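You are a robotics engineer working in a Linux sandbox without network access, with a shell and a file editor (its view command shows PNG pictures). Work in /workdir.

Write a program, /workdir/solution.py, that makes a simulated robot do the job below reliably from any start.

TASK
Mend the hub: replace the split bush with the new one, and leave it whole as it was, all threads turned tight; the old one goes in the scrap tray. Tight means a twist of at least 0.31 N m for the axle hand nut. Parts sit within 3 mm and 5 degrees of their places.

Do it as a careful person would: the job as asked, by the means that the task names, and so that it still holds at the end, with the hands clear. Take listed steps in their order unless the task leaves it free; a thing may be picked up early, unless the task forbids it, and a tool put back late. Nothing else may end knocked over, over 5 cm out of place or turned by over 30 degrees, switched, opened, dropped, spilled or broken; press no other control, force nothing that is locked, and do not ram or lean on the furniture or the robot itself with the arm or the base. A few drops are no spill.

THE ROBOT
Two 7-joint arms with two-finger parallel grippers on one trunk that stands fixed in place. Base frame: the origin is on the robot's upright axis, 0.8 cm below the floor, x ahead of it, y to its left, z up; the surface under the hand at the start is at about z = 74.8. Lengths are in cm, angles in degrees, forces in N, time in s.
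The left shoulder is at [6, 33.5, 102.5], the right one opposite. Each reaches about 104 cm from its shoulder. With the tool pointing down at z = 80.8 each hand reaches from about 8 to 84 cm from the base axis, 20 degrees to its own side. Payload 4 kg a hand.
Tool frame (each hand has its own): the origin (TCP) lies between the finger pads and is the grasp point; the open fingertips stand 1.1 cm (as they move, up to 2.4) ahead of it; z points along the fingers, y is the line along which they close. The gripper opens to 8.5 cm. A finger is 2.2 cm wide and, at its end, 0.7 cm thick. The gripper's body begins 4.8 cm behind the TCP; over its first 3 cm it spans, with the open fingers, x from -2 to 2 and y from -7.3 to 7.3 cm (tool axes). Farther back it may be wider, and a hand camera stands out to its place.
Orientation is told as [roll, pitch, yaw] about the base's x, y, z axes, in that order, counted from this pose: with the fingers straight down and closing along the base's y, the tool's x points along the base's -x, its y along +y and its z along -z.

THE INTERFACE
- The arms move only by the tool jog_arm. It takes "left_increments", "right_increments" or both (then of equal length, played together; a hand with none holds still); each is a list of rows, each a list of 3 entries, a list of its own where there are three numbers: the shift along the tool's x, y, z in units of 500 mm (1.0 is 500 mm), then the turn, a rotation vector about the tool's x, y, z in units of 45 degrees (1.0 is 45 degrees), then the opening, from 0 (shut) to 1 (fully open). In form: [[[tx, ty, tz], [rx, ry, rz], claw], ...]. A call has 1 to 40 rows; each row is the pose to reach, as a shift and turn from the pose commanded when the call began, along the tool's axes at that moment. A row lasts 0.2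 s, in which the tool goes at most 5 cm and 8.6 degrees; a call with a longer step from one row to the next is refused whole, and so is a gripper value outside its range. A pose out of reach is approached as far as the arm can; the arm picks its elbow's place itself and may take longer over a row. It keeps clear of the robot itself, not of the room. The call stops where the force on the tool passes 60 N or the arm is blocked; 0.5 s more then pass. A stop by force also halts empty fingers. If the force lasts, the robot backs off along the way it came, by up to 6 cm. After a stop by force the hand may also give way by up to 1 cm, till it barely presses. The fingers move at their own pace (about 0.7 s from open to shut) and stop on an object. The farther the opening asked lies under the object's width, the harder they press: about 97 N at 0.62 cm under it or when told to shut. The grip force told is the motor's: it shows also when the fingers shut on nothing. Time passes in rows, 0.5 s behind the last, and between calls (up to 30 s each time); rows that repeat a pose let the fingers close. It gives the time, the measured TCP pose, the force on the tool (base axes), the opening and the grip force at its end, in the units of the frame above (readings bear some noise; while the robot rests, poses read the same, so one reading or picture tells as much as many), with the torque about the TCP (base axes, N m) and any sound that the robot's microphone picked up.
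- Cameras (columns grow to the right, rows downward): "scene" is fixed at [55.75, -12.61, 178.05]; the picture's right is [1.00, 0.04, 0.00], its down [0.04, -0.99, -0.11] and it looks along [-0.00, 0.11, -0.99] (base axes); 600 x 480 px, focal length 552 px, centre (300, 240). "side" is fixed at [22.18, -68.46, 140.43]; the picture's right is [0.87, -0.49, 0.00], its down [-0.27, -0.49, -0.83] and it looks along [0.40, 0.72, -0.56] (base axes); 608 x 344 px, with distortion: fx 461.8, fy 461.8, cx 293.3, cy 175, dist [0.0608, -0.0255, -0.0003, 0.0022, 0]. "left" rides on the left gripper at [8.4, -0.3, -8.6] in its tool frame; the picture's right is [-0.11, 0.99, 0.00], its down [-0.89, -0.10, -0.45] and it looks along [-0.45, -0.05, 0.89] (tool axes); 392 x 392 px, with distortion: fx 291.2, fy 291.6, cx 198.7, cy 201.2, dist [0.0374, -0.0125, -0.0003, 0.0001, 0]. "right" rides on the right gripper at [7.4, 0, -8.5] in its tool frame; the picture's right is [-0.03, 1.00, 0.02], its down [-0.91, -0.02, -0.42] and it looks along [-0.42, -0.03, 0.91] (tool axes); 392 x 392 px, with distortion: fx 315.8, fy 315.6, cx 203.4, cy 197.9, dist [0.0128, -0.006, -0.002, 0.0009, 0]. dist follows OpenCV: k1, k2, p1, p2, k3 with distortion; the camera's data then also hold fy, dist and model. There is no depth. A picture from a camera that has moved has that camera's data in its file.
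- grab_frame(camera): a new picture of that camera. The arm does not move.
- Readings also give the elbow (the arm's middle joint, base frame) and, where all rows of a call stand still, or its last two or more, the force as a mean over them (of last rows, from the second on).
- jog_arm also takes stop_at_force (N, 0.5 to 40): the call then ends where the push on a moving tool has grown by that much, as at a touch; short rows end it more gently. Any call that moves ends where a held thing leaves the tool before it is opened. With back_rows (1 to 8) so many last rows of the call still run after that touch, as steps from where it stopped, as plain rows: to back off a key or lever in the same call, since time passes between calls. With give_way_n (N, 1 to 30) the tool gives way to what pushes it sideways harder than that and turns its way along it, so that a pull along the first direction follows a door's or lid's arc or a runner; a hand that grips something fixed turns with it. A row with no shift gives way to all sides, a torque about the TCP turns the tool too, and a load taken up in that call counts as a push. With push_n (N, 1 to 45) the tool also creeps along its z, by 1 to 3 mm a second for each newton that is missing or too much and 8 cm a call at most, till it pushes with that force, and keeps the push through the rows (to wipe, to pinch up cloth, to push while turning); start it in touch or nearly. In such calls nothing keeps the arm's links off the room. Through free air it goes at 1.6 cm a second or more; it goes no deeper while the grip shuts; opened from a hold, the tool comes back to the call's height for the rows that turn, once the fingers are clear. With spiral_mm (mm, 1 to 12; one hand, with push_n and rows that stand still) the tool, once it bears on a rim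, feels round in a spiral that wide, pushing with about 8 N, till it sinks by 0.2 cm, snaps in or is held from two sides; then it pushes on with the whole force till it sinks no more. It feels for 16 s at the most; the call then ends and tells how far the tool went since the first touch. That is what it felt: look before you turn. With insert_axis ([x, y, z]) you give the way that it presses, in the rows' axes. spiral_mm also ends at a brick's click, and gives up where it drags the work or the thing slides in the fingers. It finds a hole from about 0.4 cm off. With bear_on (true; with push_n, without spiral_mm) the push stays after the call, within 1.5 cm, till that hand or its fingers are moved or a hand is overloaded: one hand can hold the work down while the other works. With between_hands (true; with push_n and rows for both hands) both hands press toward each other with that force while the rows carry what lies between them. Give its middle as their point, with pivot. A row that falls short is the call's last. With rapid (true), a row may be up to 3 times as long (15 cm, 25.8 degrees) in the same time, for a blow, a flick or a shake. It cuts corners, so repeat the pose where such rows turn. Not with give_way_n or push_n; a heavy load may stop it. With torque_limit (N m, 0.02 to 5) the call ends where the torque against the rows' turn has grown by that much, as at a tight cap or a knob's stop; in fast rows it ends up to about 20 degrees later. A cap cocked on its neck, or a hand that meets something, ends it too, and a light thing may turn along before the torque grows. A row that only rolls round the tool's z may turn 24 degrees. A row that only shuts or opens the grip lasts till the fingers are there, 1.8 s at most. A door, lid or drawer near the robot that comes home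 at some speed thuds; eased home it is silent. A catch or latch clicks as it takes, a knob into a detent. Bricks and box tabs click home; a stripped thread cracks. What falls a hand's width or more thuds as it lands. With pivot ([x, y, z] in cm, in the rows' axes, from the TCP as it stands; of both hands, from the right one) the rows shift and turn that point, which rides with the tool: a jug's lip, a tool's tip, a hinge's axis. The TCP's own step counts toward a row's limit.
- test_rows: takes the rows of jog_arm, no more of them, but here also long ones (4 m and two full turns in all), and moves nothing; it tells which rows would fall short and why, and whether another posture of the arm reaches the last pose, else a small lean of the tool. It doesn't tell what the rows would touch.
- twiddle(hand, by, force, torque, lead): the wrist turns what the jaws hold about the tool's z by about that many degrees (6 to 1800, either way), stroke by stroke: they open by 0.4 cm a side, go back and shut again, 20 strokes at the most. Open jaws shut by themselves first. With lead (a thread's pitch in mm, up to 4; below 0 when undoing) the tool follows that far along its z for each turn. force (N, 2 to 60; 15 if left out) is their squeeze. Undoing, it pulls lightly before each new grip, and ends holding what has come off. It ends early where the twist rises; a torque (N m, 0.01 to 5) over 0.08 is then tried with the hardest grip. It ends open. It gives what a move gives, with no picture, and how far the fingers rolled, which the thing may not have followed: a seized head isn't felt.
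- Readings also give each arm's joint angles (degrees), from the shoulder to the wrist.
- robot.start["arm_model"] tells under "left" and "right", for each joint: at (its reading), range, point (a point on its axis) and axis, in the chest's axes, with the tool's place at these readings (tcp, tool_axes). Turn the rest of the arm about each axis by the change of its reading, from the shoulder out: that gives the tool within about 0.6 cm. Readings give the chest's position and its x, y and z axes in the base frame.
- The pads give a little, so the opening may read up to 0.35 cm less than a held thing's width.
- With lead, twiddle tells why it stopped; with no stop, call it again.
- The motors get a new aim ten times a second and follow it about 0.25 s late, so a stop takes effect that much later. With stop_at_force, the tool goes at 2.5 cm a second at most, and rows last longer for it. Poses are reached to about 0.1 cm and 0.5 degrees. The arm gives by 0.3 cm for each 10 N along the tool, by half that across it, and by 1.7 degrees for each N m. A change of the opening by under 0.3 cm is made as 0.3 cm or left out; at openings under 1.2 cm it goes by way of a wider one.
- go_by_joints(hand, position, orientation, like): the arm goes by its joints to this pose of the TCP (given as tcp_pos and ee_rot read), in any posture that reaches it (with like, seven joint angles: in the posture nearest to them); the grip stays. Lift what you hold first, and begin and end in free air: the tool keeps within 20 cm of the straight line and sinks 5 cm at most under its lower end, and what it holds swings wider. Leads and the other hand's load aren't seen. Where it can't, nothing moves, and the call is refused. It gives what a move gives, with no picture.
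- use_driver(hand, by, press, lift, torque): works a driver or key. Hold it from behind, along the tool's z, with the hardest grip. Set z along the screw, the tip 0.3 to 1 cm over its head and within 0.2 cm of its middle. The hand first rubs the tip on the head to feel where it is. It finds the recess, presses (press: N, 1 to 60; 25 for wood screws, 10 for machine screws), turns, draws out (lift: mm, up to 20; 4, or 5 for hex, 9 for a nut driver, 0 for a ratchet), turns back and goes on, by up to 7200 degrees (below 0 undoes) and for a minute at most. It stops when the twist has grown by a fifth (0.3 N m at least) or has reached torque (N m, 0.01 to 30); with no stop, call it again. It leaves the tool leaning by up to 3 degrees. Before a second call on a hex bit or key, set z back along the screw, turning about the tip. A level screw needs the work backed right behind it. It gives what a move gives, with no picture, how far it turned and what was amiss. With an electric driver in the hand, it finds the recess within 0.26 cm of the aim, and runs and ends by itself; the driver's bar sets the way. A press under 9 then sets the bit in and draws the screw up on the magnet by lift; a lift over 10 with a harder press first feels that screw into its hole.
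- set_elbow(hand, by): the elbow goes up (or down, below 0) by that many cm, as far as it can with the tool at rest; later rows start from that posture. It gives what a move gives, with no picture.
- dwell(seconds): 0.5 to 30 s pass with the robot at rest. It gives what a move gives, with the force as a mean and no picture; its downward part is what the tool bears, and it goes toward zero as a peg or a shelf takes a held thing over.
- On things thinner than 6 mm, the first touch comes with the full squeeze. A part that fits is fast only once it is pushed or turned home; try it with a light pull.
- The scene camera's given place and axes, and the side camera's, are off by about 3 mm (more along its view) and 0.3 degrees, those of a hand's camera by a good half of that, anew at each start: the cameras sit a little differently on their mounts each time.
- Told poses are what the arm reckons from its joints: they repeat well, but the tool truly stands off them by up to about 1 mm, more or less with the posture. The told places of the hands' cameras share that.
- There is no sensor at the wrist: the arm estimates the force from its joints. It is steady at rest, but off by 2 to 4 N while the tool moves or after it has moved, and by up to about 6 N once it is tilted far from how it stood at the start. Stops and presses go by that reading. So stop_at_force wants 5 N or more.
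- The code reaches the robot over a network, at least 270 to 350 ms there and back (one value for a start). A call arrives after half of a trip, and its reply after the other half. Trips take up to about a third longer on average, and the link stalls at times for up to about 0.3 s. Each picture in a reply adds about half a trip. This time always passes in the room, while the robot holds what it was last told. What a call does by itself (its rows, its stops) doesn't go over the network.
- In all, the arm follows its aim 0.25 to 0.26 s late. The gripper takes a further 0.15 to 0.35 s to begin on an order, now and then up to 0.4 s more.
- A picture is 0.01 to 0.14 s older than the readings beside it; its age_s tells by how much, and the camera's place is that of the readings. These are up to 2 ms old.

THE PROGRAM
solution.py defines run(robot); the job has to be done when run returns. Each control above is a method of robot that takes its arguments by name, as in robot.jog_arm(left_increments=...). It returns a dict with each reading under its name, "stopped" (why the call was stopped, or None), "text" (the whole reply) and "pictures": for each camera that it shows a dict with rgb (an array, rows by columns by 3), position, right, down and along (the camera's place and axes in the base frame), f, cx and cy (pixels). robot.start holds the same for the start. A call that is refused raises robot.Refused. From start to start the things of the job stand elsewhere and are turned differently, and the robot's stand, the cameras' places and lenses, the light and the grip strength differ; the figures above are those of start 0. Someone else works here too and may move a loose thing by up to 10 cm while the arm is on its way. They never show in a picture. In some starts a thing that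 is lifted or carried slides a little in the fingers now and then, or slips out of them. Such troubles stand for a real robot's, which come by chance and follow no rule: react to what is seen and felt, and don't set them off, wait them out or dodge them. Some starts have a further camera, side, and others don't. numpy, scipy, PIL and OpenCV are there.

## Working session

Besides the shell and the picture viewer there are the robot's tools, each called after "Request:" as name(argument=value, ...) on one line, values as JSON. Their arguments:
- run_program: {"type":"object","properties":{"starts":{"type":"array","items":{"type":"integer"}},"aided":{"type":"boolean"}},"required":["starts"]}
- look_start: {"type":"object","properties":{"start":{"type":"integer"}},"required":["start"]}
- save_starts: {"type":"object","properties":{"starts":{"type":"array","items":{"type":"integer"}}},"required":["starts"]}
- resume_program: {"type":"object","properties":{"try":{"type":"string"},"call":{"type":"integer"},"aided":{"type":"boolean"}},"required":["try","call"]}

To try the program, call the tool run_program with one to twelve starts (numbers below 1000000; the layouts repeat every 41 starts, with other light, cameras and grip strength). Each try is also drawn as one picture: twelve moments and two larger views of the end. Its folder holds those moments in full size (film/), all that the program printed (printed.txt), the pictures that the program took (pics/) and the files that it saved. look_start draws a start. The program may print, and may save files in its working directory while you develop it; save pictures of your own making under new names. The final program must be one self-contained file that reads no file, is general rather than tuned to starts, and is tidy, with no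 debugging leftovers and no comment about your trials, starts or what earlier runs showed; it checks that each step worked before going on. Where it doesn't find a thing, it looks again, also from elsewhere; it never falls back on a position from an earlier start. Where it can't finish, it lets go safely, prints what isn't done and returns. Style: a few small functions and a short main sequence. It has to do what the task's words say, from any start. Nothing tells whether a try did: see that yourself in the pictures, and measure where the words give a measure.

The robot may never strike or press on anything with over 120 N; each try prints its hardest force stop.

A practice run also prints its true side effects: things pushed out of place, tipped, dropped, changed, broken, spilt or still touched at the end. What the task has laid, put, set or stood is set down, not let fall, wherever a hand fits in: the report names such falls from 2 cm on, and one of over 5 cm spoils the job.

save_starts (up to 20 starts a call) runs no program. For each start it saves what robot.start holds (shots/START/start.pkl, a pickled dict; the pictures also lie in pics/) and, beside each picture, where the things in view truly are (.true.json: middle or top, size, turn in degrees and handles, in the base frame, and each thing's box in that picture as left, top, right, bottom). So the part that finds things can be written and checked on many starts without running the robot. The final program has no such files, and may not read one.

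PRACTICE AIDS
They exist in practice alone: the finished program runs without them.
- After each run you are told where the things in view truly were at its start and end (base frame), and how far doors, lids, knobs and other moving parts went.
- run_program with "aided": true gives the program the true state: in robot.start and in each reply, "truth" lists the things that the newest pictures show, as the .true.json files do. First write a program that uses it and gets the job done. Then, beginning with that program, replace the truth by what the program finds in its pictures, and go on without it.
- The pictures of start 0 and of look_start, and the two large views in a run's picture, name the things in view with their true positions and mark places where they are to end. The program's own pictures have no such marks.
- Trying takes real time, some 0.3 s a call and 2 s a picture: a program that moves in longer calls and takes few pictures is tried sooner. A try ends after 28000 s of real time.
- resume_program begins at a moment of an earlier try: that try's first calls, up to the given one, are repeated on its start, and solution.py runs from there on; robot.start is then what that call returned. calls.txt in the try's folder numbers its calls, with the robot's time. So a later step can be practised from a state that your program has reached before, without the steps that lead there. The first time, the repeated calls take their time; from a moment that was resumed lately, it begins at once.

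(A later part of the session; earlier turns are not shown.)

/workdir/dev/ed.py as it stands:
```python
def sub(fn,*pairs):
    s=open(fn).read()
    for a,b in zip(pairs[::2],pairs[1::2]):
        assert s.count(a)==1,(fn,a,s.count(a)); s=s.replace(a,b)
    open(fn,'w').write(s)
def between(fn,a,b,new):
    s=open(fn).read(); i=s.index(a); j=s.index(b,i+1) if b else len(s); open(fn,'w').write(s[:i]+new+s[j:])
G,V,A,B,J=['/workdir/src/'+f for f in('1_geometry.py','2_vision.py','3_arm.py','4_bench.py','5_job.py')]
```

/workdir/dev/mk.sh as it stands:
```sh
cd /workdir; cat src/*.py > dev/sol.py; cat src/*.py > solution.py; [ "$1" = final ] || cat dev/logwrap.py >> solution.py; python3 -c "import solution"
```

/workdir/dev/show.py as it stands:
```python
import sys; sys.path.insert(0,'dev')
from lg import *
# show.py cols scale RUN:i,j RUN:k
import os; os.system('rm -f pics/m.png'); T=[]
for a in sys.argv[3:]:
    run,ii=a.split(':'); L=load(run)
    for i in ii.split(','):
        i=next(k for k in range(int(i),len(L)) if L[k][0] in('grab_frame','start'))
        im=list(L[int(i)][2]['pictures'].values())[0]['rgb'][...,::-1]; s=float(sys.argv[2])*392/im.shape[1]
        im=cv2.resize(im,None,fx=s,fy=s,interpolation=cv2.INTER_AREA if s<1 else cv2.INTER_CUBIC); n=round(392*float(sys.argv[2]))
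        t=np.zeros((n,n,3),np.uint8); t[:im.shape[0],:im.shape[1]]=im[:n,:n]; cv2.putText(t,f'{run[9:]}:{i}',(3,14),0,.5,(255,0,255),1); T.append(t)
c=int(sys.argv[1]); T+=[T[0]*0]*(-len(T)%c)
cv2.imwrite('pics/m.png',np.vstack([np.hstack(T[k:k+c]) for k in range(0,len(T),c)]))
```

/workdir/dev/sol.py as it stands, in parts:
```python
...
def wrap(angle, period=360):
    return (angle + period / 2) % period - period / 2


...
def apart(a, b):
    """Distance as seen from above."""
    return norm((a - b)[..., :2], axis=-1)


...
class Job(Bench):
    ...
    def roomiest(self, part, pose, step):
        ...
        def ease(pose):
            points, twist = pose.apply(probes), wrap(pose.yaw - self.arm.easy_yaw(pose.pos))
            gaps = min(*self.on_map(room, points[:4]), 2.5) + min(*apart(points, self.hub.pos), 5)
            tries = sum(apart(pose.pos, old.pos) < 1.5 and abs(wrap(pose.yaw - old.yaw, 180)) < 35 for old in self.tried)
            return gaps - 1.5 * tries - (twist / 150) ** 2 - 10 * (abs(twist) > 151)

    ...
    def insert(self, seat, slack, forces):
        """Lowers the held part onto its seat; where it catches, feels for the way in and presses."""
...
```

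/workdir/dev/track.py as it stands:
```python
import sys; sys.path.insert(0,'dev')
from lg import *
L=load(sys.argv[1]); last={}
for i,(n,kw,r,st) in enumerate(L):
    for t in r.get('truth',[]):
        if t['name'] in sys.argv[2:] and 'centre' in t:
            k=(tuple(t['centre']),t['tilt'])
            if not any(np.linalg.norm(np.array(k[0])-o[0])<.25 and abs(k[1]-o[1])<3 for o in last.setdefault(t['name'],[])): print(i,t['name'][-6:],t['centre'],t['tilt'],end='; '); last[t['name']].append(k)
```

Request:
run_program(starts=[41,42,43,44,45,46,47,48,49,50,51,52], aided=true)

```text
start 41: the program ran to its end; ended at 1101 s after 330 calls; force stops 0; side effects: none; picture: runs/028_start41/film.png
truly, at the start (base frame, cm): bush middle [48.7, 7.1, 76.1], turned -82.0 degrees; pinned sprocket middle [55.4, -8.0, 80.9], turned -93.0 degrees; axle spacer middle [55.5, -7.9, 83.9], turned -93.0 degrees; axle hand nut middle [55.5, -7.9, 85.7], turned -24.0 degrees; cush scrap top [61.6, 7.8, 75.2], turned 85.0 degrees; scrap tray middle [61.6, 7.8, 76.3], turned 85.0 degrees
truly, at the end (base frame, cm): bush middle [54.4, -3.9, 78.9], turned -178.0 degrees; pinned sprocket middle [55.5, -8.0, 80.9], turned -93.0 degrees; axle spacer middle [55.4, -8.0, 83.9], turned -92.0 degrees; axle hand nut middle [55.5, -7.9, 85.5], turned 77.0 degrees; split bush middle [61.7, 8.0, 76.5], turned -3.0 degrees; cush scrap top [61.6, 7.8, 75.2], turned 85.0 degrees
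The hub is mended. cpu 50 calls 331 presses [127, 166]

start 42: the program ran to its end; ended at 1105 s after 321 calls; force stops 0; side effects: none; picture: runs/028_start42/film.png
truly, at the start (base frame, cm): bush middle [73.8, 36.6, 76.2], turned 135.0 degrees; pinned sprocket middle [68.5, 18.8, 81.1], turned -77.0 degrees; axle spacer middle [68.5, 18.9, 84.2], turned -77.0 degrees; axle hand nut middle [68.5, 18.9, 85.8], turned -77.0 degrees; cush scrap top [50.9, 27.9, 75.3], turned -50.0 degrees; scrap tray middle [50.9, 27.9, 76.4], turned -50.0 degrees
truly, at the end (base frame, cm): bush middle [64.4, 18.1, 79.1], turned -77.0 degrees; bush middle [68.0, 14.8, 79.1], turned -77.0 degrees; bush middle [72.3, 17.2, 79.1], turned -77.0 degrees; bush middle [71.3, 22.0, 79.1], turned -77.0 degrees; bush middle [66.4, 22.5, 79.1], turned 72.0 degrees; pinned sprocket middle [68.5, 18.8, 81.1], turned -79.0 degrees; axle spacer middle [68.5, 18.9, 84.2], turned -86.0 degrees; axle hand nut middle [68.5, 18.9, 85.8], turned -79.0 degrees; split bush middle [51.0, 28.0, 76.6], turned -46.0 degrees; cush scrap top [50.9, 27.9, 75.3], turned -50.0 degrees
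The hub is mended. cpu 35 calls 322 presses [132, 192, 225]

start 43: the program ran to its end; ended at 1202 s after 335 calls; force stops 0; side effects: none; picture: runs/028_start43/film.png
truly, at the start (base frame, cm): bush middle [56.0, -2.0, 75.8], turned -102.0 degrees; pinned sprocket middle [70.3, -12.2, 80.3], turned -102.0 degrees; axle spacer middle [70.3, -12.1, 83.2], turned -102.0 degrees; axle hand nut middle [70.3, -12.1, 84.6], turned -102.0 degrees; cush scrap top [79.5, 4.1, 75.0], turned 104.0 degrees
truly, at the end (base frame, cm): bush middle [66.6, -11.3, 78.5], turned -102.0 degrees; bush middle [68.4, -15.4, 78.5], turned -102.0 degrees; bush middle [72.9, -14.9, 78.5], turned -102.0 degrees; bush middle [73.9, -10.5, 78.5], turned -102.0 degrees; bush middle [70.0, -8.2, 78.5], turned 164.0 degrees; pinned sprocket middle [70.4, -12.1, 80.3], turned -102.0 degrees; axle spacer middle [70.4, -12.0, 83.2], turned -101.0 degrees; axle hand nut middle [70.3, -12.1, 84.6], turned -68.0 degrees; split bush middle [79.2, 4.2, 76.2], turned -10.0 degrees; cush scrap top [79.6, 4.2, 75.0], turned 104.0 degrees
@ 117 sprocket is not seen where it should be. The hub is mended. cpu 20 calls 336 presses [167, 206]

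start 44: the program ran to its end; ended at 1006 s after 295 calls; force stops 0; side effects: none; picture: runs/028_start44/film.png
truly, at the start (base frame, cm): bush middle [52.2, -18.4, 74.8], turned 11.0 degrees; pinned sprocket middle [63.0, -11.5, 79.5], turned -93.0 degrees; axle spacer middle [63.0, -11.4, 82.4], turned -93.0 degrees; axle hand nut middle [63.0, -11.4, 83.9], turned -93.0 degrees; cush scrap top [58.4, 9.5, 73.9], turned 31.0 degrees; scrap tray middle [58.4, 9.5, 75.0], turned 31.0 degrees
truly, at the end (base frame, cm): bush middle [59.0, -11.3, 77.5], turned -93.0 degrees; bush middle [61.7, -15.2, 77.5], turned -93.0 degrees; bush middle [66.2, -13.8, 77.5], turned 124.0 degrees; bush middle [66.3, -9.1, 77.5], turned -93.0 degrees; bush middle [61.9, -7.6, 77.5], turned -92.0 degrees; pinned sprocket middle [63.0, -11.5, 79.5], turned -91.0 degrees; axle spacer middle [63.0, -11.4, 82.4], turned -86.0 degrees; axle hand nut middle [63.0, -11.4, 83.9], turned -169.0 degrees; split bush middle [58.5, 9.6, 75.2], turned -174.0 degrees; cush scrap top [58.4, 9.5, 73.9], turned 31.0 degrees
The hub is mended. cpu 17 calls 296 presses [125, 165, 168]

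start 45: the program ran to its end; ended at 1082 s after 306 calls; force stops 0; side effects: none; picture: runs/028_start45/film.png
truly, at the start (base frame, cm): bush middle [74.4, 31.5, 74.8], turned -153.0 degrees; pinned sprocket middle [61.4, 28.1, 79.3], turned -75.0 degrees; axle spacer middle [61.4, 28.2, 82.1], turned -75.0 degrees; axle hand nut middle [61.4, 28.2, 83.7], turned -162.0 degrees; cush scrap top [52.7, 56.8, 73.9], turned -71.0 degrees; scrap tray middle [52.7, 56.8, 75.0], turned -71.0 degrees
truly, at the end (base frame, cm): bush middle [57.7, 27.3, 77.4], turned -75.0 degrees; bush middle [61.2, 24.4, 77.4], turned -103.0 degrees; bush middle [65.0, 26.8, 77.4], turned -75.0 degrees; bush middle [63.8, 31.2, 77.4], turned -75.0 degrees; bush middle [59.3, 31.5, 77.4], turned -75.0 degrees; pinned sprocket middle [61.4, 28.2, 79.3], turned -76.0 degrees; axle spacer middle [61.4, 28.2, 82.1], turned -91.0 degrees; axle hand nut middle [61.4, 28.2, 83.6], turned 174.0 degrees; split bush middle [52.8, 56.9, 75.2], turned -117.0 degrees; cush scrap top [52.7, 56.8, 73.9], turned -71.0 degrees; scrap tray middle [52.7, 56.8, 75.0], turned -71.0 degrees
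The hub is mended. cpu 17 calls 307 presses [137, 179]

start 46: the program ran to its end; ended at 1227 s after 324 calls; force stops 0; side effects: none; picture: runs/028_start46/film.png
truly, at the start (base frame, cm): bush middle [70.3, -13.2, 74.6], turned 132.0 degrees; pinned sprocket middle [67.9, -2.6, 79.5], turned -76.0 degrees; axle spacer middle [67.9, -2.5, 82.5], turned -76.0 degrees; axle hand nut middle [67.9, -2.5, 84.1], turned -76.0 degrees; cush scrap top [72.4, 12.4, 73.6], turned 80.0 degrees
truly, at the end (base frame, cm): bush middle [63.9, -3.6, 77.4], turned -76.0 degrees; bush middle [67.6, -6.7, 77.4], turned -76.0 degrees; bush middle [71.8, -4.1, 77.4], turned -16.0 degrees; bush middle [70.6, 0.7, 77.4], turned -76.0 degrees; bush middle [65.7, 1.0, 77.4], turned -76.0 degrees; pinned sprocket middle [67.9, -2.6, 79.5], turned -76.0 degrees; axle spacer middle [67.9, -2.5, 82.5], turned -77.0 degrees; axle hand nut middle [67.9, -2.5, 84.1], turned -64.0 degrees; split bush middle [72.2, 12.2, 75.0], turned -179.0 degrees; cush scrap top [72.4, 12.4, 73.6], turned 80.0 degrees
The hub is mended. cpu 17 calls 325 presses [155, 194]

start 47: the program ran to its end; ended at 1101 s after 309 calls; force stops 0; side effects: none; picture: runs/028_start47/film.png
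truly, at the start (base frame, cm): bush middle [40.2, -5.9, 74.3], turned -87.0 degrees; pinned sprocket middle [56.3, -16.8, 79.0], turned -87.0 degrees; axle spacer middle [56.3, -16.7, 82.0], turned -87.0 degrees; axle hand nut middle [56.3, -16.7, 83.6], turned 141.0 degrees; cush scrap top [57.8, -0.5, 73.4], turned 96.0 degrees; scrap tray middle [57.8, -0.5, 74.5], turned 96.0 degrees
truly, at the end (base frame, cm): bush middle [52.3, -16.9, 77.1], turned -87.0 degrees; bush middle [55.2, -20.6, 77.1], turned -87.0 degrees; bush middle [59.7, -19.0, 77.1], turned -87.0 degrees; bush middle [59.5, -14.2, 77.1], turned -87.0 degrees; bush middle [54.9, -12.9, 77.1], turned -157.0 degrees; pinned sprocket middle [56.4, -16.8, 79.0], turned -88.0 degrees; axle spacer middle [56.4, -16.7, 82.0], turned -89.0 degrees; axle hand nut middle [56.3, -16.7, 83.5], turned -148.0 degrees; split bush middle [57.8, -0.4, 74.7], turned -6.0 degrees; cush scrap top [57.8, -0.5, 73.4], turned 96.0 degrees
The hub is mended. cpu 17 calls 310 presses [137, 179]

start 48: the program ran to its end; ended at 1075 s after 303 calls; force stops 0; side effects: none; picture: runs/028_start48/film.png
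truly, at the start (base frame, cm): bush middle [40.2, -10.9, 76.3], turned -41.0 degrees; pinned sprocket middle [59.6, -11.6, 81.5], turned -97.0 degrees; axle spacer middle [59.6, -11.5, 84.7], turned -97.0 degrees; axle hand nut middle [59.6, -11.5, 86.5], turned -125.0 degrees; cush scrap top [62.7, 17.0, 75.3], turned -91.0 degrees
truly, at the end (base frame, cm): bush middle [55.2, -10.9, 79.3], turned -97.0 degrees; bush middle [57.7, -15.5, 79.3], turned -31.0 degrees; bush middle [62.8, -14.6, 79.3], turned -97.0 degrees; bush middle [63.5, -9.4, 79.3], turned -97.0 degrees; bush middle [58.8, -7.2, 79.3], turned -97.0 degrees; pinned sprocket middle [59.7, -11.6, 81.5], turned -97.0 degrees; axle spacer middle [59.7, -11.5, 84.7], turned -97.0 degrees; axle hand nut middle [59.6, -11.5, 86.4], turned -159.0 degrees; split bush middle [62.7, 16.8, 76.7], turned -101.0 degrees; cush scrap top [62.8, 17.0, 75.3], turned -91.0 degrees
The hub is mended. cpu 18 calls 304 presses [133, 172, 202]

start 49: the program ran to its end; ended at 1002 s after 299 calls; force stops 0; side effects: none; picture: runs/028_start49/film.png
truly, at the start (base frame, cm): bush middle [62.2, -3.0, 75.0], turned 6.0 degrees; pinned sprocket middle [63.4, -20.9, 79.5], turned -92.0 degrees; axle spacer middle [63.4, -20.8, 82.3], turned -92.0 degrees; axle hand nut middle [63.4, -20.8, 83.8], turned 19.0 degrees; cush scrap top [62.4, 10.5, 74.2], turned -86.0 degrees; scrap tray middle [62.4, 10.5, 75.2], turned -86.0 degrees
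truly, at the end (base frame, cm): bush middle [59.5, -20.7, 77.6], turned -92.0 degrees; bush middle [62.1, -24.5, 77.6], turned -92.0 degrees; bush middle [66.4, -23.2, 77.6], turned -92.0 degrees; bush middle [66.6, -18.7, 77.6], turned -161.0 degrees; bush middle [62.3, -17.1, 77.6], turned -92.0 degrees; pinned sprocket middle [63.4, -20.9, 79.5], turned -92.0 degrees; axle spacer middle [63.3, -20.9, 82.3], turned -93.0 degrees; axle hand nut middle [63.4, -20.8, 83.8], turned 145.0 degrees; split bush middle [62.3, 10.5, 75.4], turned 71.0 degrees; cush scrap top [62.4, 10.5, 74.2], turned -86.0 degrees
The hub is mended. cpu 17 calls 300 presses [124, 165, 168]

start 50: the program ran to its end; ended at 1066 s after 300 calls; force stops 0; side effects: none; picture: runs/028_start50/film.png
truly, at the start (base frame, cm): bush middle [51.5, 4.2, 75.1], turned -152.0 degrees; pinned sprocket middle [67.1, 1.8, 80.0], turned -85.0 degrees; axle spacer middle [67.1, 1.9, 83.1], turned -85.0 degrees; axle hand nut middle [67.1, 1.9, 84.7], turned -85.0 degrees; cush scrap top [69.6, 19.3, 74.2], turned -172.0 degrees
truly, at the end (base frame, cm): bush middle [62.9, 1.5, 78.0], turned -85.0 degrees; bush middle [66.1, -2.2, 78.0], turned -85.0 degrees; bush middle [70.7, -0.3, 78.0], turned -85.0 degrees; bush middle [70.2, 4.6, 78.0], turned -85.0 degrees; bush middle [65.5, 5.7, 78.0], turned 121.0 degrees; pinned sprocket middle [67.1, 1.8, 80.0], turned -85.0 degrees; axle spacer middle [67.1, 1.9, 83.1], turned -85.0 degrees; axle hand nut middle [67.1, 1.9, 84.7], turned 166.0 degrees; split bush middle [69.6, 19.3, 75.5], turned -52.0 degrees; cush scrap top [69.6, 19.3, 74.2], turned -172.0 degrees
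The hub is mended. cpu 18 calls 301 presses [131, 171]

start 51: the program ran to its end; ended at 1148 s after 315 calls; force stops 0; side effects: none; picture: runs/028_start51/film.png
truly, at the start (base frame, cm): bush middle [55.8, 22.6, 74.5], turned 31.0 degrees; pinned sprocket middle [68.6, 21.5, 79.6], turned -77.0 degrees; axle spacer middle [68.6, 21.6, 82.9], turned -77.0 degrees; axle hand nut middle [68.6, 21.6, 84.6], turned -77.0 degrees; cush scrap top [57.5, 38.1, 73.4], turned -71.0 degrees; scrap tray middle [57.5, 38.1, 74.4], turned -71.0 degrees
truly, at the end (base frame, cm): bush middle [64.3, 20.6, 77.5], turned -77.0 degrees; bush middle [68.3, 17.2, 77.5], turned 76.0 degrees; bush middle [72.7, 19.9, 77.5], turned -77.0 degrees; bush middle [71.5, 24.9, 77.5], turned -77.0 degrees; bush middle [66.3, 25.4, 77.5], turned -77.0 degrees; pinned sprocket middle [68.7, 21.5, 79.6], turned -77.0 degrees; axle spacer middle [68.6, 21.6, 82.9], turned -77.0 degrees; axle hand nut middle [68.6, 21.6, 84.6], turned -12.0 degrees; split bush middle [57.5, 38.2, 74.8], turned -135.0 degrees; cush scrap top [57.5, 38.1, 73.4], turned -71.0 degrees
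The hub is mended. cpu 18 calls 316 presses [145, 185]

start 52: the program ran to its end; ended at 999 s after 302 calls; force stops 0; side effects: none; picture: runs/028_start52/film.png
truly, at the start (base frame, cm): bush middle [51.3, -44.3, 76.0], turned 92.0 degrees; pinned sprocket middle [60.3, -32.8, 81.0], turned -103.0 degrees; axle spacer middle [60.3, -32.7, 84.1], turned -103.0 degrees; axle hand nut middle [60.3, -32.7, 86.0], turned 95.0 degrees; cush scrap top [66.4, -4.7, 75.0], turned -107.0 degrees; scrap tray middle [66.4, -4.7, 76.0], turned -107.0 degrees
truly, at the end (base frame, cm): bush middle [56.1, -31.7, 78.9], turned -103.0 degrees; bush middle [58.1, -36.4, 78.9], turned -103.0 degrees; bush middle [63.1, -35.9, 78.9], turned -103.0 degrees; bush middle [64.2, -31.0, 78.9], turned -103.0 degrees; bush middle [59.9, -28.4, 78.9], turned -103.0 degrees; pinned sprocket middle [60.3, -32.8, 81.0], turned -103.0 degrees; axle spacer middle [60.3, -32.7, 84.1], turned -104.0 degrees; axle hand nut middle [60.3, -32.7, 85.7], turned 138.0 degrees; split bush middle [66.6, -4.7, 76.3], turned 61.0 degrees; cush scrap top [66.5, -4.7, 75.0], turned -107.0 degrees
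The hub is mended. cpu 18 calls 303 presses [131, 173]
```

```bash
cd /workdir && ls runs | tail -3 && python3 dev/lg.py 028_start43 105 140 | cut -c1-170; python3 dev/track.py 028_start43 "pinned sprocket" | cut -c1-900; python3 dev/show.py 2 1 028_start43:117
```

```text
028_start50
028_start51
028_start52
== 028_start43 right scale 0.941 table 74.62
105 481 remove>take>hover>lower_elbow by=30 69.71,-12.35,108.66 R 0.2,40.3,-161.9 F -1.9,1.2,-1.2 w 6.17  
106 485 remove>take>hover>lower_elbow by=-12 69.74,-12.39,108.65 R 0.1,40.3,-161.9 F -0.5,2.1,-0.3 w 6.17  
107 487 ve>take>hover>travel>go>follow 69.56,-12.24,93.42 R 0,39.9,-161.5 F -1.7,0.8,-1.1 w 6.17  
108 490 >take>hover>travel>feel>follow 69.7,-12.28,87.81 R 0,39.9,-161.5 F -1.8,1.7,-0.9 w 6.17  
109 491 remove>take>close_on>go>follow 69.68,-12.24,86.36 R 0,39.9,-161.5 F -2,2.2,-0.7 w 6.17  
110 494 move>take>close_on>feel>follow 69.69,-12.33,83.27 R -0.1,39.9,-161.5 F -1.6,2.2,-1.3 w 6.17  
111 496 move>take>close_on>set_opening 69.7,-12.33,83.29 R -0.1,39.9,-161.5 F -1.5,2.2,-1.2 w 4.13  
112 498 remove>take>lift>go>follow 69.66,-12.33,85.31 R -0.1,39.8,-161.5 F -1.7,0.4,-7.2 w 4.13  
113 501 emove>take>lift>rise>go>follow 69.7,-12.28,92.59 R -0.1,39.8,-161.5 F -1.5,0.5,-5.9 w 4.13  
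114 506 ove>park>set_down>carry>follow 56.44,-28.95,84.14 R 0,40.1,-175.3 F -2.4,3.2,-5.7 w 4.08  
115 507 >park>set_down>carry>go>follow 56.6,-29.12,84.18 R 0,40.1,-174.8 F -1.3,2.3,-5.9 w 4.08  
116 511 move>park>set_down>feel>follow 56.61,-28.98,81.94 R 0,40.1,-174.8 F -2.2,0.9,-0.6 w 4.08 the force on the tool changed by as much as w 
117 >park>set_down>held_pose>plumb PIC ri 57.33,-28.86,75.25 ln 0.9,0.9 sh 0.21 the sprocket is not seen where it should be
118 513 stand_by 56.61,-28.98,81.93 R -0.1,40.1,-174.8 F -2.2,0.9,-0.5 w 0.0  
119 515 stand_by>let_go>set_opening 56.55,-28.99,81.92 R -0.1,40.1,-174.8 F -1.3,0.8,0.1 w 1.27  
120 516 let_go>go_aside>rise>go>follow 56.56,-29.01,93.42 R -0.1,40,-174.8 F -0.4,0.4,-0.8 w 1.27  
121 520 d_by>let_go>go_aside>go>follow 26.03,-45.87,108.06 R 0,-0.1,148.4 F -0.4,0.4,-0.7 w 1.27  
122 527 stand_by>unwind 26.01,-45.84,108.05 R 0.3,-0.2,148.5 F -1.4,-1.7,-0.9 w 1.27  
123 remove>free_spot>room PIC sc
124 531 earch>look_at>travel>go>follow 57.36,-28.88,108.8 R -0.3,0.3,-174.8 F -1.6,-1.8,0.6 w 1.27  
125 _up>close_looks>search>look_at PIC ri 0.09,0.14,-1.8 ln 0.4,0.2 sh 1.0
126 537 oks>hover>open_for>set_opening 57.33,-28.9,108.81 R -0.3,0.3,-174.9 F -1.6,-1.8,0.7 w 6.19  
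127 539 e_looks>hover>travel>go>follow 56.9,-29.15,108.68 R -0.2,39.9,-175.1 F -1.9,0.7,-0.8 w 6.19  
128 540 >close_looks>hover>lower_elbow by=30 56.93,-29.14,108.65 R -0.2,39.9,-175.1 F -1.8,0.5,-0.9 w 6.19  
129 545 >close_looks>hover>lower_elbow by=-12 56.91,-29.18,108.67 R -0.3,39.9,-175.1 F -1.1,0.7,-0.2 w 6.19  
130 547 e_looks>hover>travel>go>follow 56.79,-29.12,93.37 R -0.7,39.9,-175.5 F -2.1,0.5,-1.8 w 6.19  
131 552 looks>hover>travel>feel>follow 56.84,-29.09,84.26 R -0.8,39.8,-175.6 F -2.3,2.3,-0.2 w 6.19  
132 emove>take>pick_up>close_looks PIC ri 57.57,-29.2,74.62 ln 0,0 sh 0.84
133 553 ake>pick_up>close_on>go>follow 56.8,-29.24,82.74 R -0.1,39.8,-175.7 F -0.9,-0.2,1 w 6.19  
134 556 e>pick_up>close_on>feel>follow 56.87,-29.29,79.69 R 0,40.2,-175.1 F -2.8,1,-1.6 w 6.19  
135 558 e>pick_up>close_on>set_opening 56.86,-29.33,79.73 R 0,40.2,-175.1 F -2.2,1.5,-1 w 4.08  
136 remove>take>pick_up>plumb PIC ri 57.59,-29.29,74.62 ln 0.3,-0.4 sh 0.76
137 560 ve>take>pick_up>lift>go>follow 56.89,-29.3,81.73 R 0.6,40,-174.7 F -2.2,0.8,-6.6 w 4.08  
138 562 ke>pick_up>lift>rise>go>follow 56.9,-29.35,84.22 R 0.6,40.1,-174.7 F -1.8,1.1,-7.1 w 4.08  
139 563 ove>park>set_down>carry>follow 56.62,-28.95,84.25 R -0.1,40,-175.2 F -1.3,0.8,-6.7 w 4.08  
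140 564 >park>set_down>carry>go>follow 56.5,-28.87,84.23 R 0.6,39.9,-174.7 F -1.8,0.3,-7 w 4.08  
0 rocket [70.3, -12.2, 80.3] 0; 112 rocket [70.3, -12.2, 82.3] 0; 113 rocket [70.3, -12.1, 89.6] 0; 114 rocket [57.1, -29.0, 81.1] 1; 116 rocket [57.5, -29.3, 76.8] 0; 137 rocket [57.5, -29.3, 78.8] 1; 138 rocket [57.6, -29.4, 81.3] 1; 141 rocket [57.1, -28.9, 76.8] 0; 229 rocket [57.1, -29.0, 78.8] 0; 
```

View /workdir/pics/m.png

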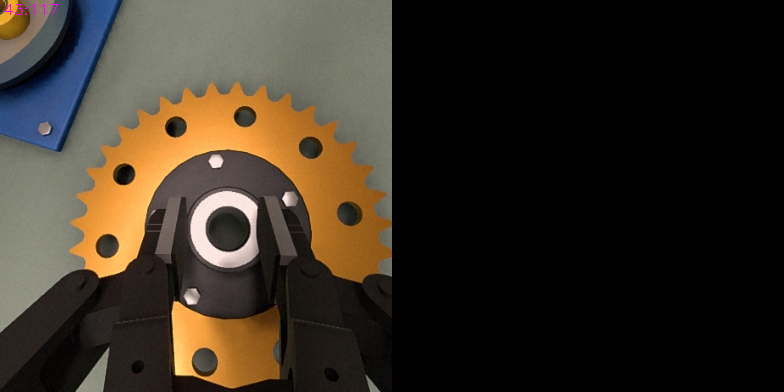

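```bash
cd /workdir && python3 - <<'E'
import sys; sys.path.insert(0,'dev')
from ed import *
sub(J,'''            tries = sum(apart(pose.pos, old.pos) < 1.5 and abs(wrap(pose.yaw - old.yaw, 180)) < 35 for old in self.tried)
''','''            tries = sum(abs(wrap(pose.yaw - old.yaw, 180)) < 35 for old in self.tried if apart(pose.pos, old.pos) < 1.5)
''')
E
sh dev/mk.sh && awk 'length>120{print FILENAME":"FNR": "length}' src/*.py
```

```text
(no output)
```

Request:
run_program(starts=[53,54,55,56,57,58,59,60,61,62,63,64], aided=true)

```text
start 53: the program ran to its end; ended at 978 s after 293 calls; force stops 0; side effects: none; picture: runs/029_start53/film.png
truly, at the start (base frame, cm): bush middle [66.9, -4.6, 75.1], turned -167.0 degrees; pinned sprocket middle [68.5, 10.3, 80.0], turned -78.0 degrees; axle spacer middle [68.5, 10.4, 83.0], turned -78.0 degrees; axle hand nut middle [68.5, 10.4, 84.7], turned 158.0 degrees; cush scrap top [60.9, 40.1, 74.2], turned -75.0 degrees; scrap tray middle [60.9, 40.1, 75.2], turned -75.0 degrees
truly, at the end (base frame, cm): bush middle [64.5, 9.5, 78.0], turned 126.0 degrees; bush middle [68.1, 6.3, 78.0], turned -78.0 degrees; bush middle [72.3, 8.7, 78.0], turned -78.0 degrees; bush middle [71.3, 13.5, 78.0], turned -78.0 degrees; bush middle [66.4, 14.0, 78.0], turned -78.0 degrees; pinned sprocket middle [68.6, 10.3, 80.0], turned -78.0 degrees; axle spacer middle [68.5, 10.5, 83.0], turned -79.0 degrees; axle hand nut middle [68.5, 10.4, 84.5], turned -84.0 degrees; split bush middle [61.0, 40.1, 75.5], turned -62.0 degrees; cush scrap top [60.9, 40.1, 74.2], turned -75.0 degrees
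The hub is mended. cpu 17 calls 294 presses [119, 163]

start 54: the program ran to its end; ended at 1125 s after 308 calls; force stops 0; side effects: none; picture: runs/029_start54/film.png
truly, at the start (base frame, cm): bush middle [55.3, 10.4, 75.5], turned 134.0 degrees; pinned sprocket middle [67.8, -5.5, 80.3], turned -79.0 degrees; axle spacer middle [67.7, -5.5, 83.2], turned -79.0 degrees; axle hand nut middle [67.7, -5.5, 84.9], turned 159.0 degrees; cush scrap top [62.8, 25.0, 74.6], turned -72.0 degrees; scrap tray middle [62.8, 25.0, 75.7], turned -72.0 degrees
truly, at the end (base frame, cm): bush middle [63.7, -6.2, 78.3], turned 117.0 degrees; pinned sprocket middle [67.8, -5.5, 80.3], turned -78.0 degrees; axle spacer middle [67.7, -5.4, 83.2], turned -71.0 degrees; axle hand nut middle [67.7, -5.5, 84.8], turned -141.0 degrees; split bush middle [62.9, 24.9, 75.9], turned -62.0 degrees; cush scrap top [62.8, 25.0, 74.6], turned -72.0 degrees
The hub is mended. cpu 26 calls 309 presses [125, 164]

start 55: the program ran to its end; ended at 1416 s after 453 calls; force stops 0; side effects: none; picture: runs/029_start55/film.png
truly, at the start (base frame, cm): bush middle [48.1, 18.6, 75.4], turned -131.0 degrees; pinned sprocket middle [63.4, 13.7, 80.0], turned -78.0 degrees; axle spacer middle [63.4, 13.8, 82.9], turned -78.0 degrees; axle hand nut middle [63.4, 13.8, 84.4], turned -78.0 degrees; cush scrap top [65.5, 28.9, 74.5], turned -55.0 degrees; scrap tray middle [65.5, 28.9, 75.5], turned -55.0 degrees
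truly, at the end (base frame, cm): bush middle [59.5, 13.0, 78.1], turned -114.0 degrees; bush middle [63.0, 9.9, 78.1], turned -78.0 degrees; bush middle [67.0, 12.3, 78.1], turned -78.0 degrees; bush middle [66.0, 16.8, 78.1], turned -78.0 degrees; bush middle [61.4, 17.3, 78.1], turned -78.0 degrees; pinned sprocket middle [63.4, 13.8, 80.0], turned -77.0 degrees; axle spacer middle [63.4, 13.8, 82.9], turned -79.0 degrees; axle hand nut middle [63.4, 13.8, 84.4], turned 39.0 degrees; split bush middle [65.4, 28.9, 75.7], turned -115.0 degrees; cush scrap top [65.6, 28.9, 74.5], turned -55.0 degrees
@ 63 slip. @ 141 slip. @ 190 slip. @ 299 sprocket is not seen where it should be. @ 325 slip. The hub is mended. cpu 48 calls 454 presses [190, 253, 256, 291, 294, 297]

start 56: the program ran to its end; ended at 999 s after 287 calls; force stops 0; side effects: none; picture: runs/029_start56/film.png
truly, at the start (base frame, cm): bush middle [52.8, -5.9, 75.5], turned 146.0 degrees; pinned sprocket middle [65.6, -11.4, 80.3], turned -87.0 degrees; axle spacer middle [65.6, -11.3, 83.3], turned -87.0 degrees; axle hand nut middle [65.6, -11.3, 85.2], turned -155.0 degrees; cush scrap top [63.5, 2.8, 74.6], turned -78.0 degrees; scrap tray middle [63.5, 2.8, 75.7], turned -78.0 degrees
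truly, at the end (base frame, cm): bush middle [61.5, -11.5, 78.3], turned -87.0 degrees; bush middle [64.6, -15.2, 78.3], turned -163.0 degrees; bush middle [69.0, -13.6, 78.3], turned -87.0 degrees; bush middle [68.8, -8.8, 78.3], turned -87.0 degrees; bush middle [64.2, -7.5, 78.3], turned -87.0 degrees; pinned sprocket middle [65.6, -11.4, 80.3], turned -87.0 degrees; axle spacer middle [65.6, -11.3, 83.3], turned -87.0 degrees; axle hand nut middle [65.6, -11.3, 84.8], turned 40.0 degrees; split bush middle [63.5, 2.7, 75.9], turned -109.0 degrees; cush scrap top [63.6, 2.9, 74.6], turned -78.0 degrees
The hub is mended. cpu 17 calls 288 presses [118, 160]

start 57: the program ran to its end; ended at 1214 s after 333 calls; force stops 0; side effects: none; picture: runs/029_start57/film.png
truly, at the start (base frame, cm): bush middle [39.3, 20.7, 74.5], turned -135.0 degrees; pinned sprocket middle [62.9, 6.4, 79.7], turned -78.0 degrees; axle spacer middle [62.9, 6.5, 83.0], turned -78.0 degrees; axle hand nut middle [62.9, 6.5, 84.8], turned -141.0 degrees; cush scrap top [55.6, 34.6, 73.5], turned -78.0 degrees; scrap tray middle [55.6, 34.6, 74.5], turned -78.0 degrees
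truly, at the end (base frame, cm): bush middle [58.6, 5.6, 77.6], turned -78.0 degrees; bush middle [62.5, 2.1, 77.6], turned -78.0 degrees; bush middle [67.0, 4.8, 77.6], turned -78.0 degrees; bush middle [65.9, 9.9, 77.6], turned -78.0 degrees; bush middle [60.7, 10.3, 77.6], turned 115.0 degrees; pinned sprocket middle [63.0, 6.4, 79.7], turned -78.0 degrees; axle spacer middle [63.0, 6.5, 83.0], turned -71.0 degrees; axle hand nut middle [62.9, 6.5, 84.7], turned -43.0 degrees; split bush middle [55.7, 34.7, 74.9], turned -38.0 degrees; cush scrap top [55.6, 34.6, 73.5], turned -78.0 degrees
@ 172 slip. The hub is mended. cpu 21 calls 334 presses [142, 203]

start 58: the program ran to its end; ended at 1166 s after 320 calls; force stops 0; side effects: none; picture: runs/029_start58/film.png
truly, at the start (base frame, cm): bush middle [66.5, 0.8, 74.6], turned 18.0 degrees; pinned sprocket middle [65.5, -11.9, 79.7], turned -79.0 degrees; axle spacer middle [65.5, -11.8, 83.0], turned -79.0 degrees; axle hand nut middle [65.5, -11.8, 84.6], turned -79.0 degrees; cush scrap top [49.7, 6.7, 73.6], turned 76.0 degrees; scrap tray middle [49.7, 6.7, 74.6], turned 76.0 degrees
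truly, at the end (base frame, cm): bush middle [61.2, -12.6, 77.6], turned -79.0 degrees; bush middle [65.0, -16.2, 77.6], turned -79.0 degrees; bush middle [69.5, -13.6, 77.6], turned -79.0 degrees; bush middle [68.5, -8.6, 77.6], turned -79.0 degrees; bush middle [63.4, -7.9, 77.6], turned -96.0 degrees; pinned sprocket middle [65.6, -11.9, 79.7], turned -79.0 degrees; axle spacer middle [65.6, -11.8, 82.9], turned -80.0 degrees; axle hand nut middle [65.5, -11.8, 84.6], turned -148.0 degrees; split bush middle [49.7, 6.6, 75.0], turned 3.0 degrees; cush scrap top [49.7, 6.7, 73.6], turned 76.0 degrees
The hub is mended. cpu 18 calls 321 presses [147, 191]

start 59: the program ran to its end; ended at 1055 s after 322 calls; force stops 0; side effects: none; picture: runs/029_start59/film.png
truly, at the start (base frame, cm): bush middle [77.1, 33.8, 75.3], turned 127.0 degrees; pinned sprocket middle [64.2, 31.8, 80.3], turned -77.0 degrees; axle spacer middle [64.2, 31.9, 83.3], turned -77.0 degrees; axle hand nut middle [64.2, 31.9, 85.1], turned -95.0 degrees; cush scrap top [57.4, 62.4, 74.4], turned -82.0 degrees
truly, at the end (base frame, cm): bush middle [60.1, 30.9, 78.2], turned -76.0 degrees; bush middle [63.9, 27.7, 78.2], turned -153.0 degrees; bush middle [68.1, 30.4, 78.2], turned -76.0 degrees; bush middle [66.8, 35.1, 78.2], turned -77.0 degrees; bush middle [61.9, 35.4, 78.2], turned -76.0 degrees; pinned sprocket middle [64.2, 31.8, 80.2], turned -75.0 degrees; axle spacer middle [64.1, 31.9, 83.3], turned -73.0 degrees; axle hand nut middle [64.2, 31.9, 84.9], turned 124.0 degrees; split bush middle [57.4, 62.5, 75.7], turned -113.0 degrees; cush scrap top [57.4, 62.4, 74.4], turned -82.0 degrees
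@ 226 slip. The hub is mended. cpu 20 calls 323 presses [131, 172]

start 60: the program ran to its end; ended at 869 s after 269 calls; force stops 0; side effects: none; picture: runs/029_start60/film.png
truly, at the start (base frame, cm): bush middle [57.4, -13.4, 75.6], turned -71.0 degrees; pinned sprocket middle [70.6, -9.6, 80.6], turned -90.0 degrees; axle spacer middle [70.7, -9.5, 83.7], turned -90.0 degrees; axle hand nut middle [70.6, -9.5, 85.4], turned -90.0 degrees; cush scrap top [56.8, 5.2, 74.6], turned 56.0 degrees; scrap tray middle [56.8, 5.2, 75.6], turned 56.0 degrees
truly, at the end (base frame, cm): bush middle [66.3, -9.5, 78.5], turned -90.0 degrees; bush middle [69.3, -13.6, 78.5], turned -90.0 degrees; bush middle [74.2, -11.9, 78.5], turned 60.0 degrees; bush middle [74.1, -6.9, 78.5], turned -90.0 degrees; bush middle [69.2, -5.4, 78.5], turned -90.0 degrees; pinned sprocket middle [61.7, -31.1, 76.6], turned -106.0 degrees; axle spacer middle [48.6, -17.1, 74.9], turned -89.0 degrees; axle hand nut middle [49.5, -6.6, 75.1], turned 81.0 degrees; split bush middle [56.7, 5.4, 75.9], turned -176.0 degrees; cush scrap top [56.8, 5.2, 74.6], turned 56.0 degrees
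@ 267 Stopped: the sprocket is nowhere to be seen. Not done: fit the sprocket, fit the spacer, fit the hand nut, tighten the hand nut. cpu 57 calls 270 presses [135, 176]

start 61: the program ran to its end; ended at 1115 s after 308 calls; force stops 0; side effects: none; picture: runs/029_start61/film.png
truly, at the start (base frame, cm): bush middle [56.8, -26.4, 75.3], turned -72.0 degrees; pinned sprocket middle [68.6, -20.7, 79.8], turned -101.0 degrees; axle spacer middle [68.6, -20.6, 82.5], turned -101.0 degrees; axle hand nut middle [68.6, -20.6, 84.0], turned 52.0 degrees; cush scrap top [74.2, 7.6, 74.5], turned -98.0 degrees; scrap tray middle [74.2, 7.6, 75.6], turned -98.0 degrees
truly, at the end (base frame, cm): bush middle [64.9, -19.9, 77.9], turned -101.0 degrees; bush middle [66.8, -23.9, 77.9], turned -40.0 degrees; bush middle [71.2, -23.4, 77.9], turned -101.0 degrees; bush middle [72.1, -19.0, 77.9], turned -101.0 degrees; bush middle [68.2, -16.8, 77.9], turned -101.0 degrees; pinned sprocket middle [68.6, -20.7, 79.8], turned -101.0 degrees; axle spacer middle [68.6, -20.6, 82.5], turned -100.0 degrees; axle hand nut middle [68.6, -20.6, 84.0], turned -9.0 degrees; split bush middle [74.2, 7.6, 75.7], turned -111.0 degrees; cush scrap top [74.3, 7.6, 74.5], turned -98.0 degrees
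The hub is mended. cpu 17 calls 309 presses [137, 178, 181]

start 62: the program ran to its end; ended at 1160 s after 327 calls; force stops 0; side effects: none; picture: runs/029_start62/film.png
truly, at the start (base frame, cm): bush middle [47.9, -13.0, 76.2], turned -39.0 degrees; pinned sprocket middle [64.4, -23.6, 80.9], turned -101.0 degrees; axle spacer middle [64.4, -23.6, 83.9], turned -101.0 degrees; axle hand nut middle [64.4, -23.6, 85.8], turned -31.0 degrees; cush scrap top [68.6, 5.8, 75.3], turned -110.0 degrees; scrap tray middle [68.6, 5.8, 76.3], turned -110.0 degrees
truly, at the end (base frame, cm): bush middle [60.4, -22.8, 79.0], turned -101.0 degrees; bush middle [62.4, -27.1, 79.0], turned -101.0 degrees; bush middle [67.1, -26.5, 79.0], turned -102.0 degrees; bush middle [68.1, -21.9, 79.0], turned 161.0 degrees; bush middle [63.9, -19.5, 79.0], turned -101.0 degrees; pinned sprocket middle [64.4, -23.6, 80.9], turned -101.0 degrees; axle spacer middle [64.4, -23.6, 83.9], turned -100.0 degrees; axle hand nut middle [64.4, -23.6, 85.4], turned -98.0 degrees; split bush middle [68.6, 5.8, 76.6], turned 67.0 degrees; cush scrap top [68.6, 5.9, 75.3], turned -110.0 degrees
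The hub is mended. cpu 18 calls 328 presses [153, 193, 223, 258]

start 63: the program ran to its end; ended at 994 s after 300 calls; force stops 0; side effects: none; picture: runs/029_start63/film.png
truly, at the start (base frame, cm): bush middle [40.1, -10.3, 75.6], turned 159.0 degrees; pinned sprocket middle [56.6, -27.0, 80.0], turned -97.0 degrees; axle spacer middle [56.6, -26.9, 82.8], turned -97.0 degrees; axle hand nut middle [56.6, -26.9, 84.4], turned -105.0 degrees; cush scrap top [58.2, -9.7, 74.8], turned -9.0 degrees; scrap tray middle [58.2, -9.7, 75.9], turned -9.0 degrees
truly, at the end (base frame, cm): bush middle [52.9, -26.4, 78.2], turned -97.0 degrees; bush middle [55.0, -30.3, 78.2], turned -97.0 degrees; bush middle [59.4, -29.5, 78.2], turned -97.0 degrees; bush middle [59.9, -25.0, 78.2], turned -97.0 degrees; bush middle [55.9, -23.1, 78.2], turned 59.0 degrees; pinned sprocket middle [56.6, -27.0, 80.0], turned -98.0 degrees; axle spacer middle [56.6, -26.9, 82.8], turned -101.0 degrees; axle hand nut middle [56.6, -26.9, 84.2], turned 41.0 degrees; split bush middle [58.3, -9.6, 76.0], turned -15.0 degrees; cush scrap top [58.2, -9.7, 74.8], turned -9.0 degrees
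@ 65 slip. The hub is mended. cpu 19 calls 301 presses [134, 174, 209]

start 64: the program ran to its end; ended at 1027 s after 292 calls; force stops 0; side effects: none; picture: runs/029_start64/film.png
truly, at the start (base frame, cm): bush middle [74.1, -7.5, 74.4], turned -37.0 degrees; pinned sprocket middle [64.3, -13.8, 79.2], turned -94.0 degrees; axle spacer middle [64.3, -13.7, 82.1], turned -94.0 degrees; axle hand nut middle [64.3, -13.7, 84.0], turned -110.0 degrees; cush scrap top [63.5, 8.5, 73.5], turned 100.0 degrees; scrap tray middle [63.5, 8.5, 74.6], turned 100.0 degrees
truly, at the end (base frame, cm): bush middle [60.3, -13.4, 77.2], turned -94.0 degrees; bush middle [62.8, -17.5, 77.2], turned -94.0 degrees; bush middle [67.4, -16.3, 77.2], turned -94.0 degrees; bush middle [67.8, -11.6, 77.2], turned 175.0 degrees; bush middle [63.4, -9.8, 77.2], turned -94.0 degrees; pinned sprocket middle [64.4, -13.8, 79.2], turned -94.0 degrees; axle spacer middle [64.4, -13.7, 82.1], turned -93.0 degrees; axle hand nut middle [64.3, -13.7, 83.7], turned -152.0 degrees; split bush middle [63.6, 8.6, 74.8], turned 68.0 degrees; cush scrap top [63.5, 8.5, 73.5], turned 100.0 degrees
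The hub is mended. cpu 17 calls 293 presses [124, 162]
```

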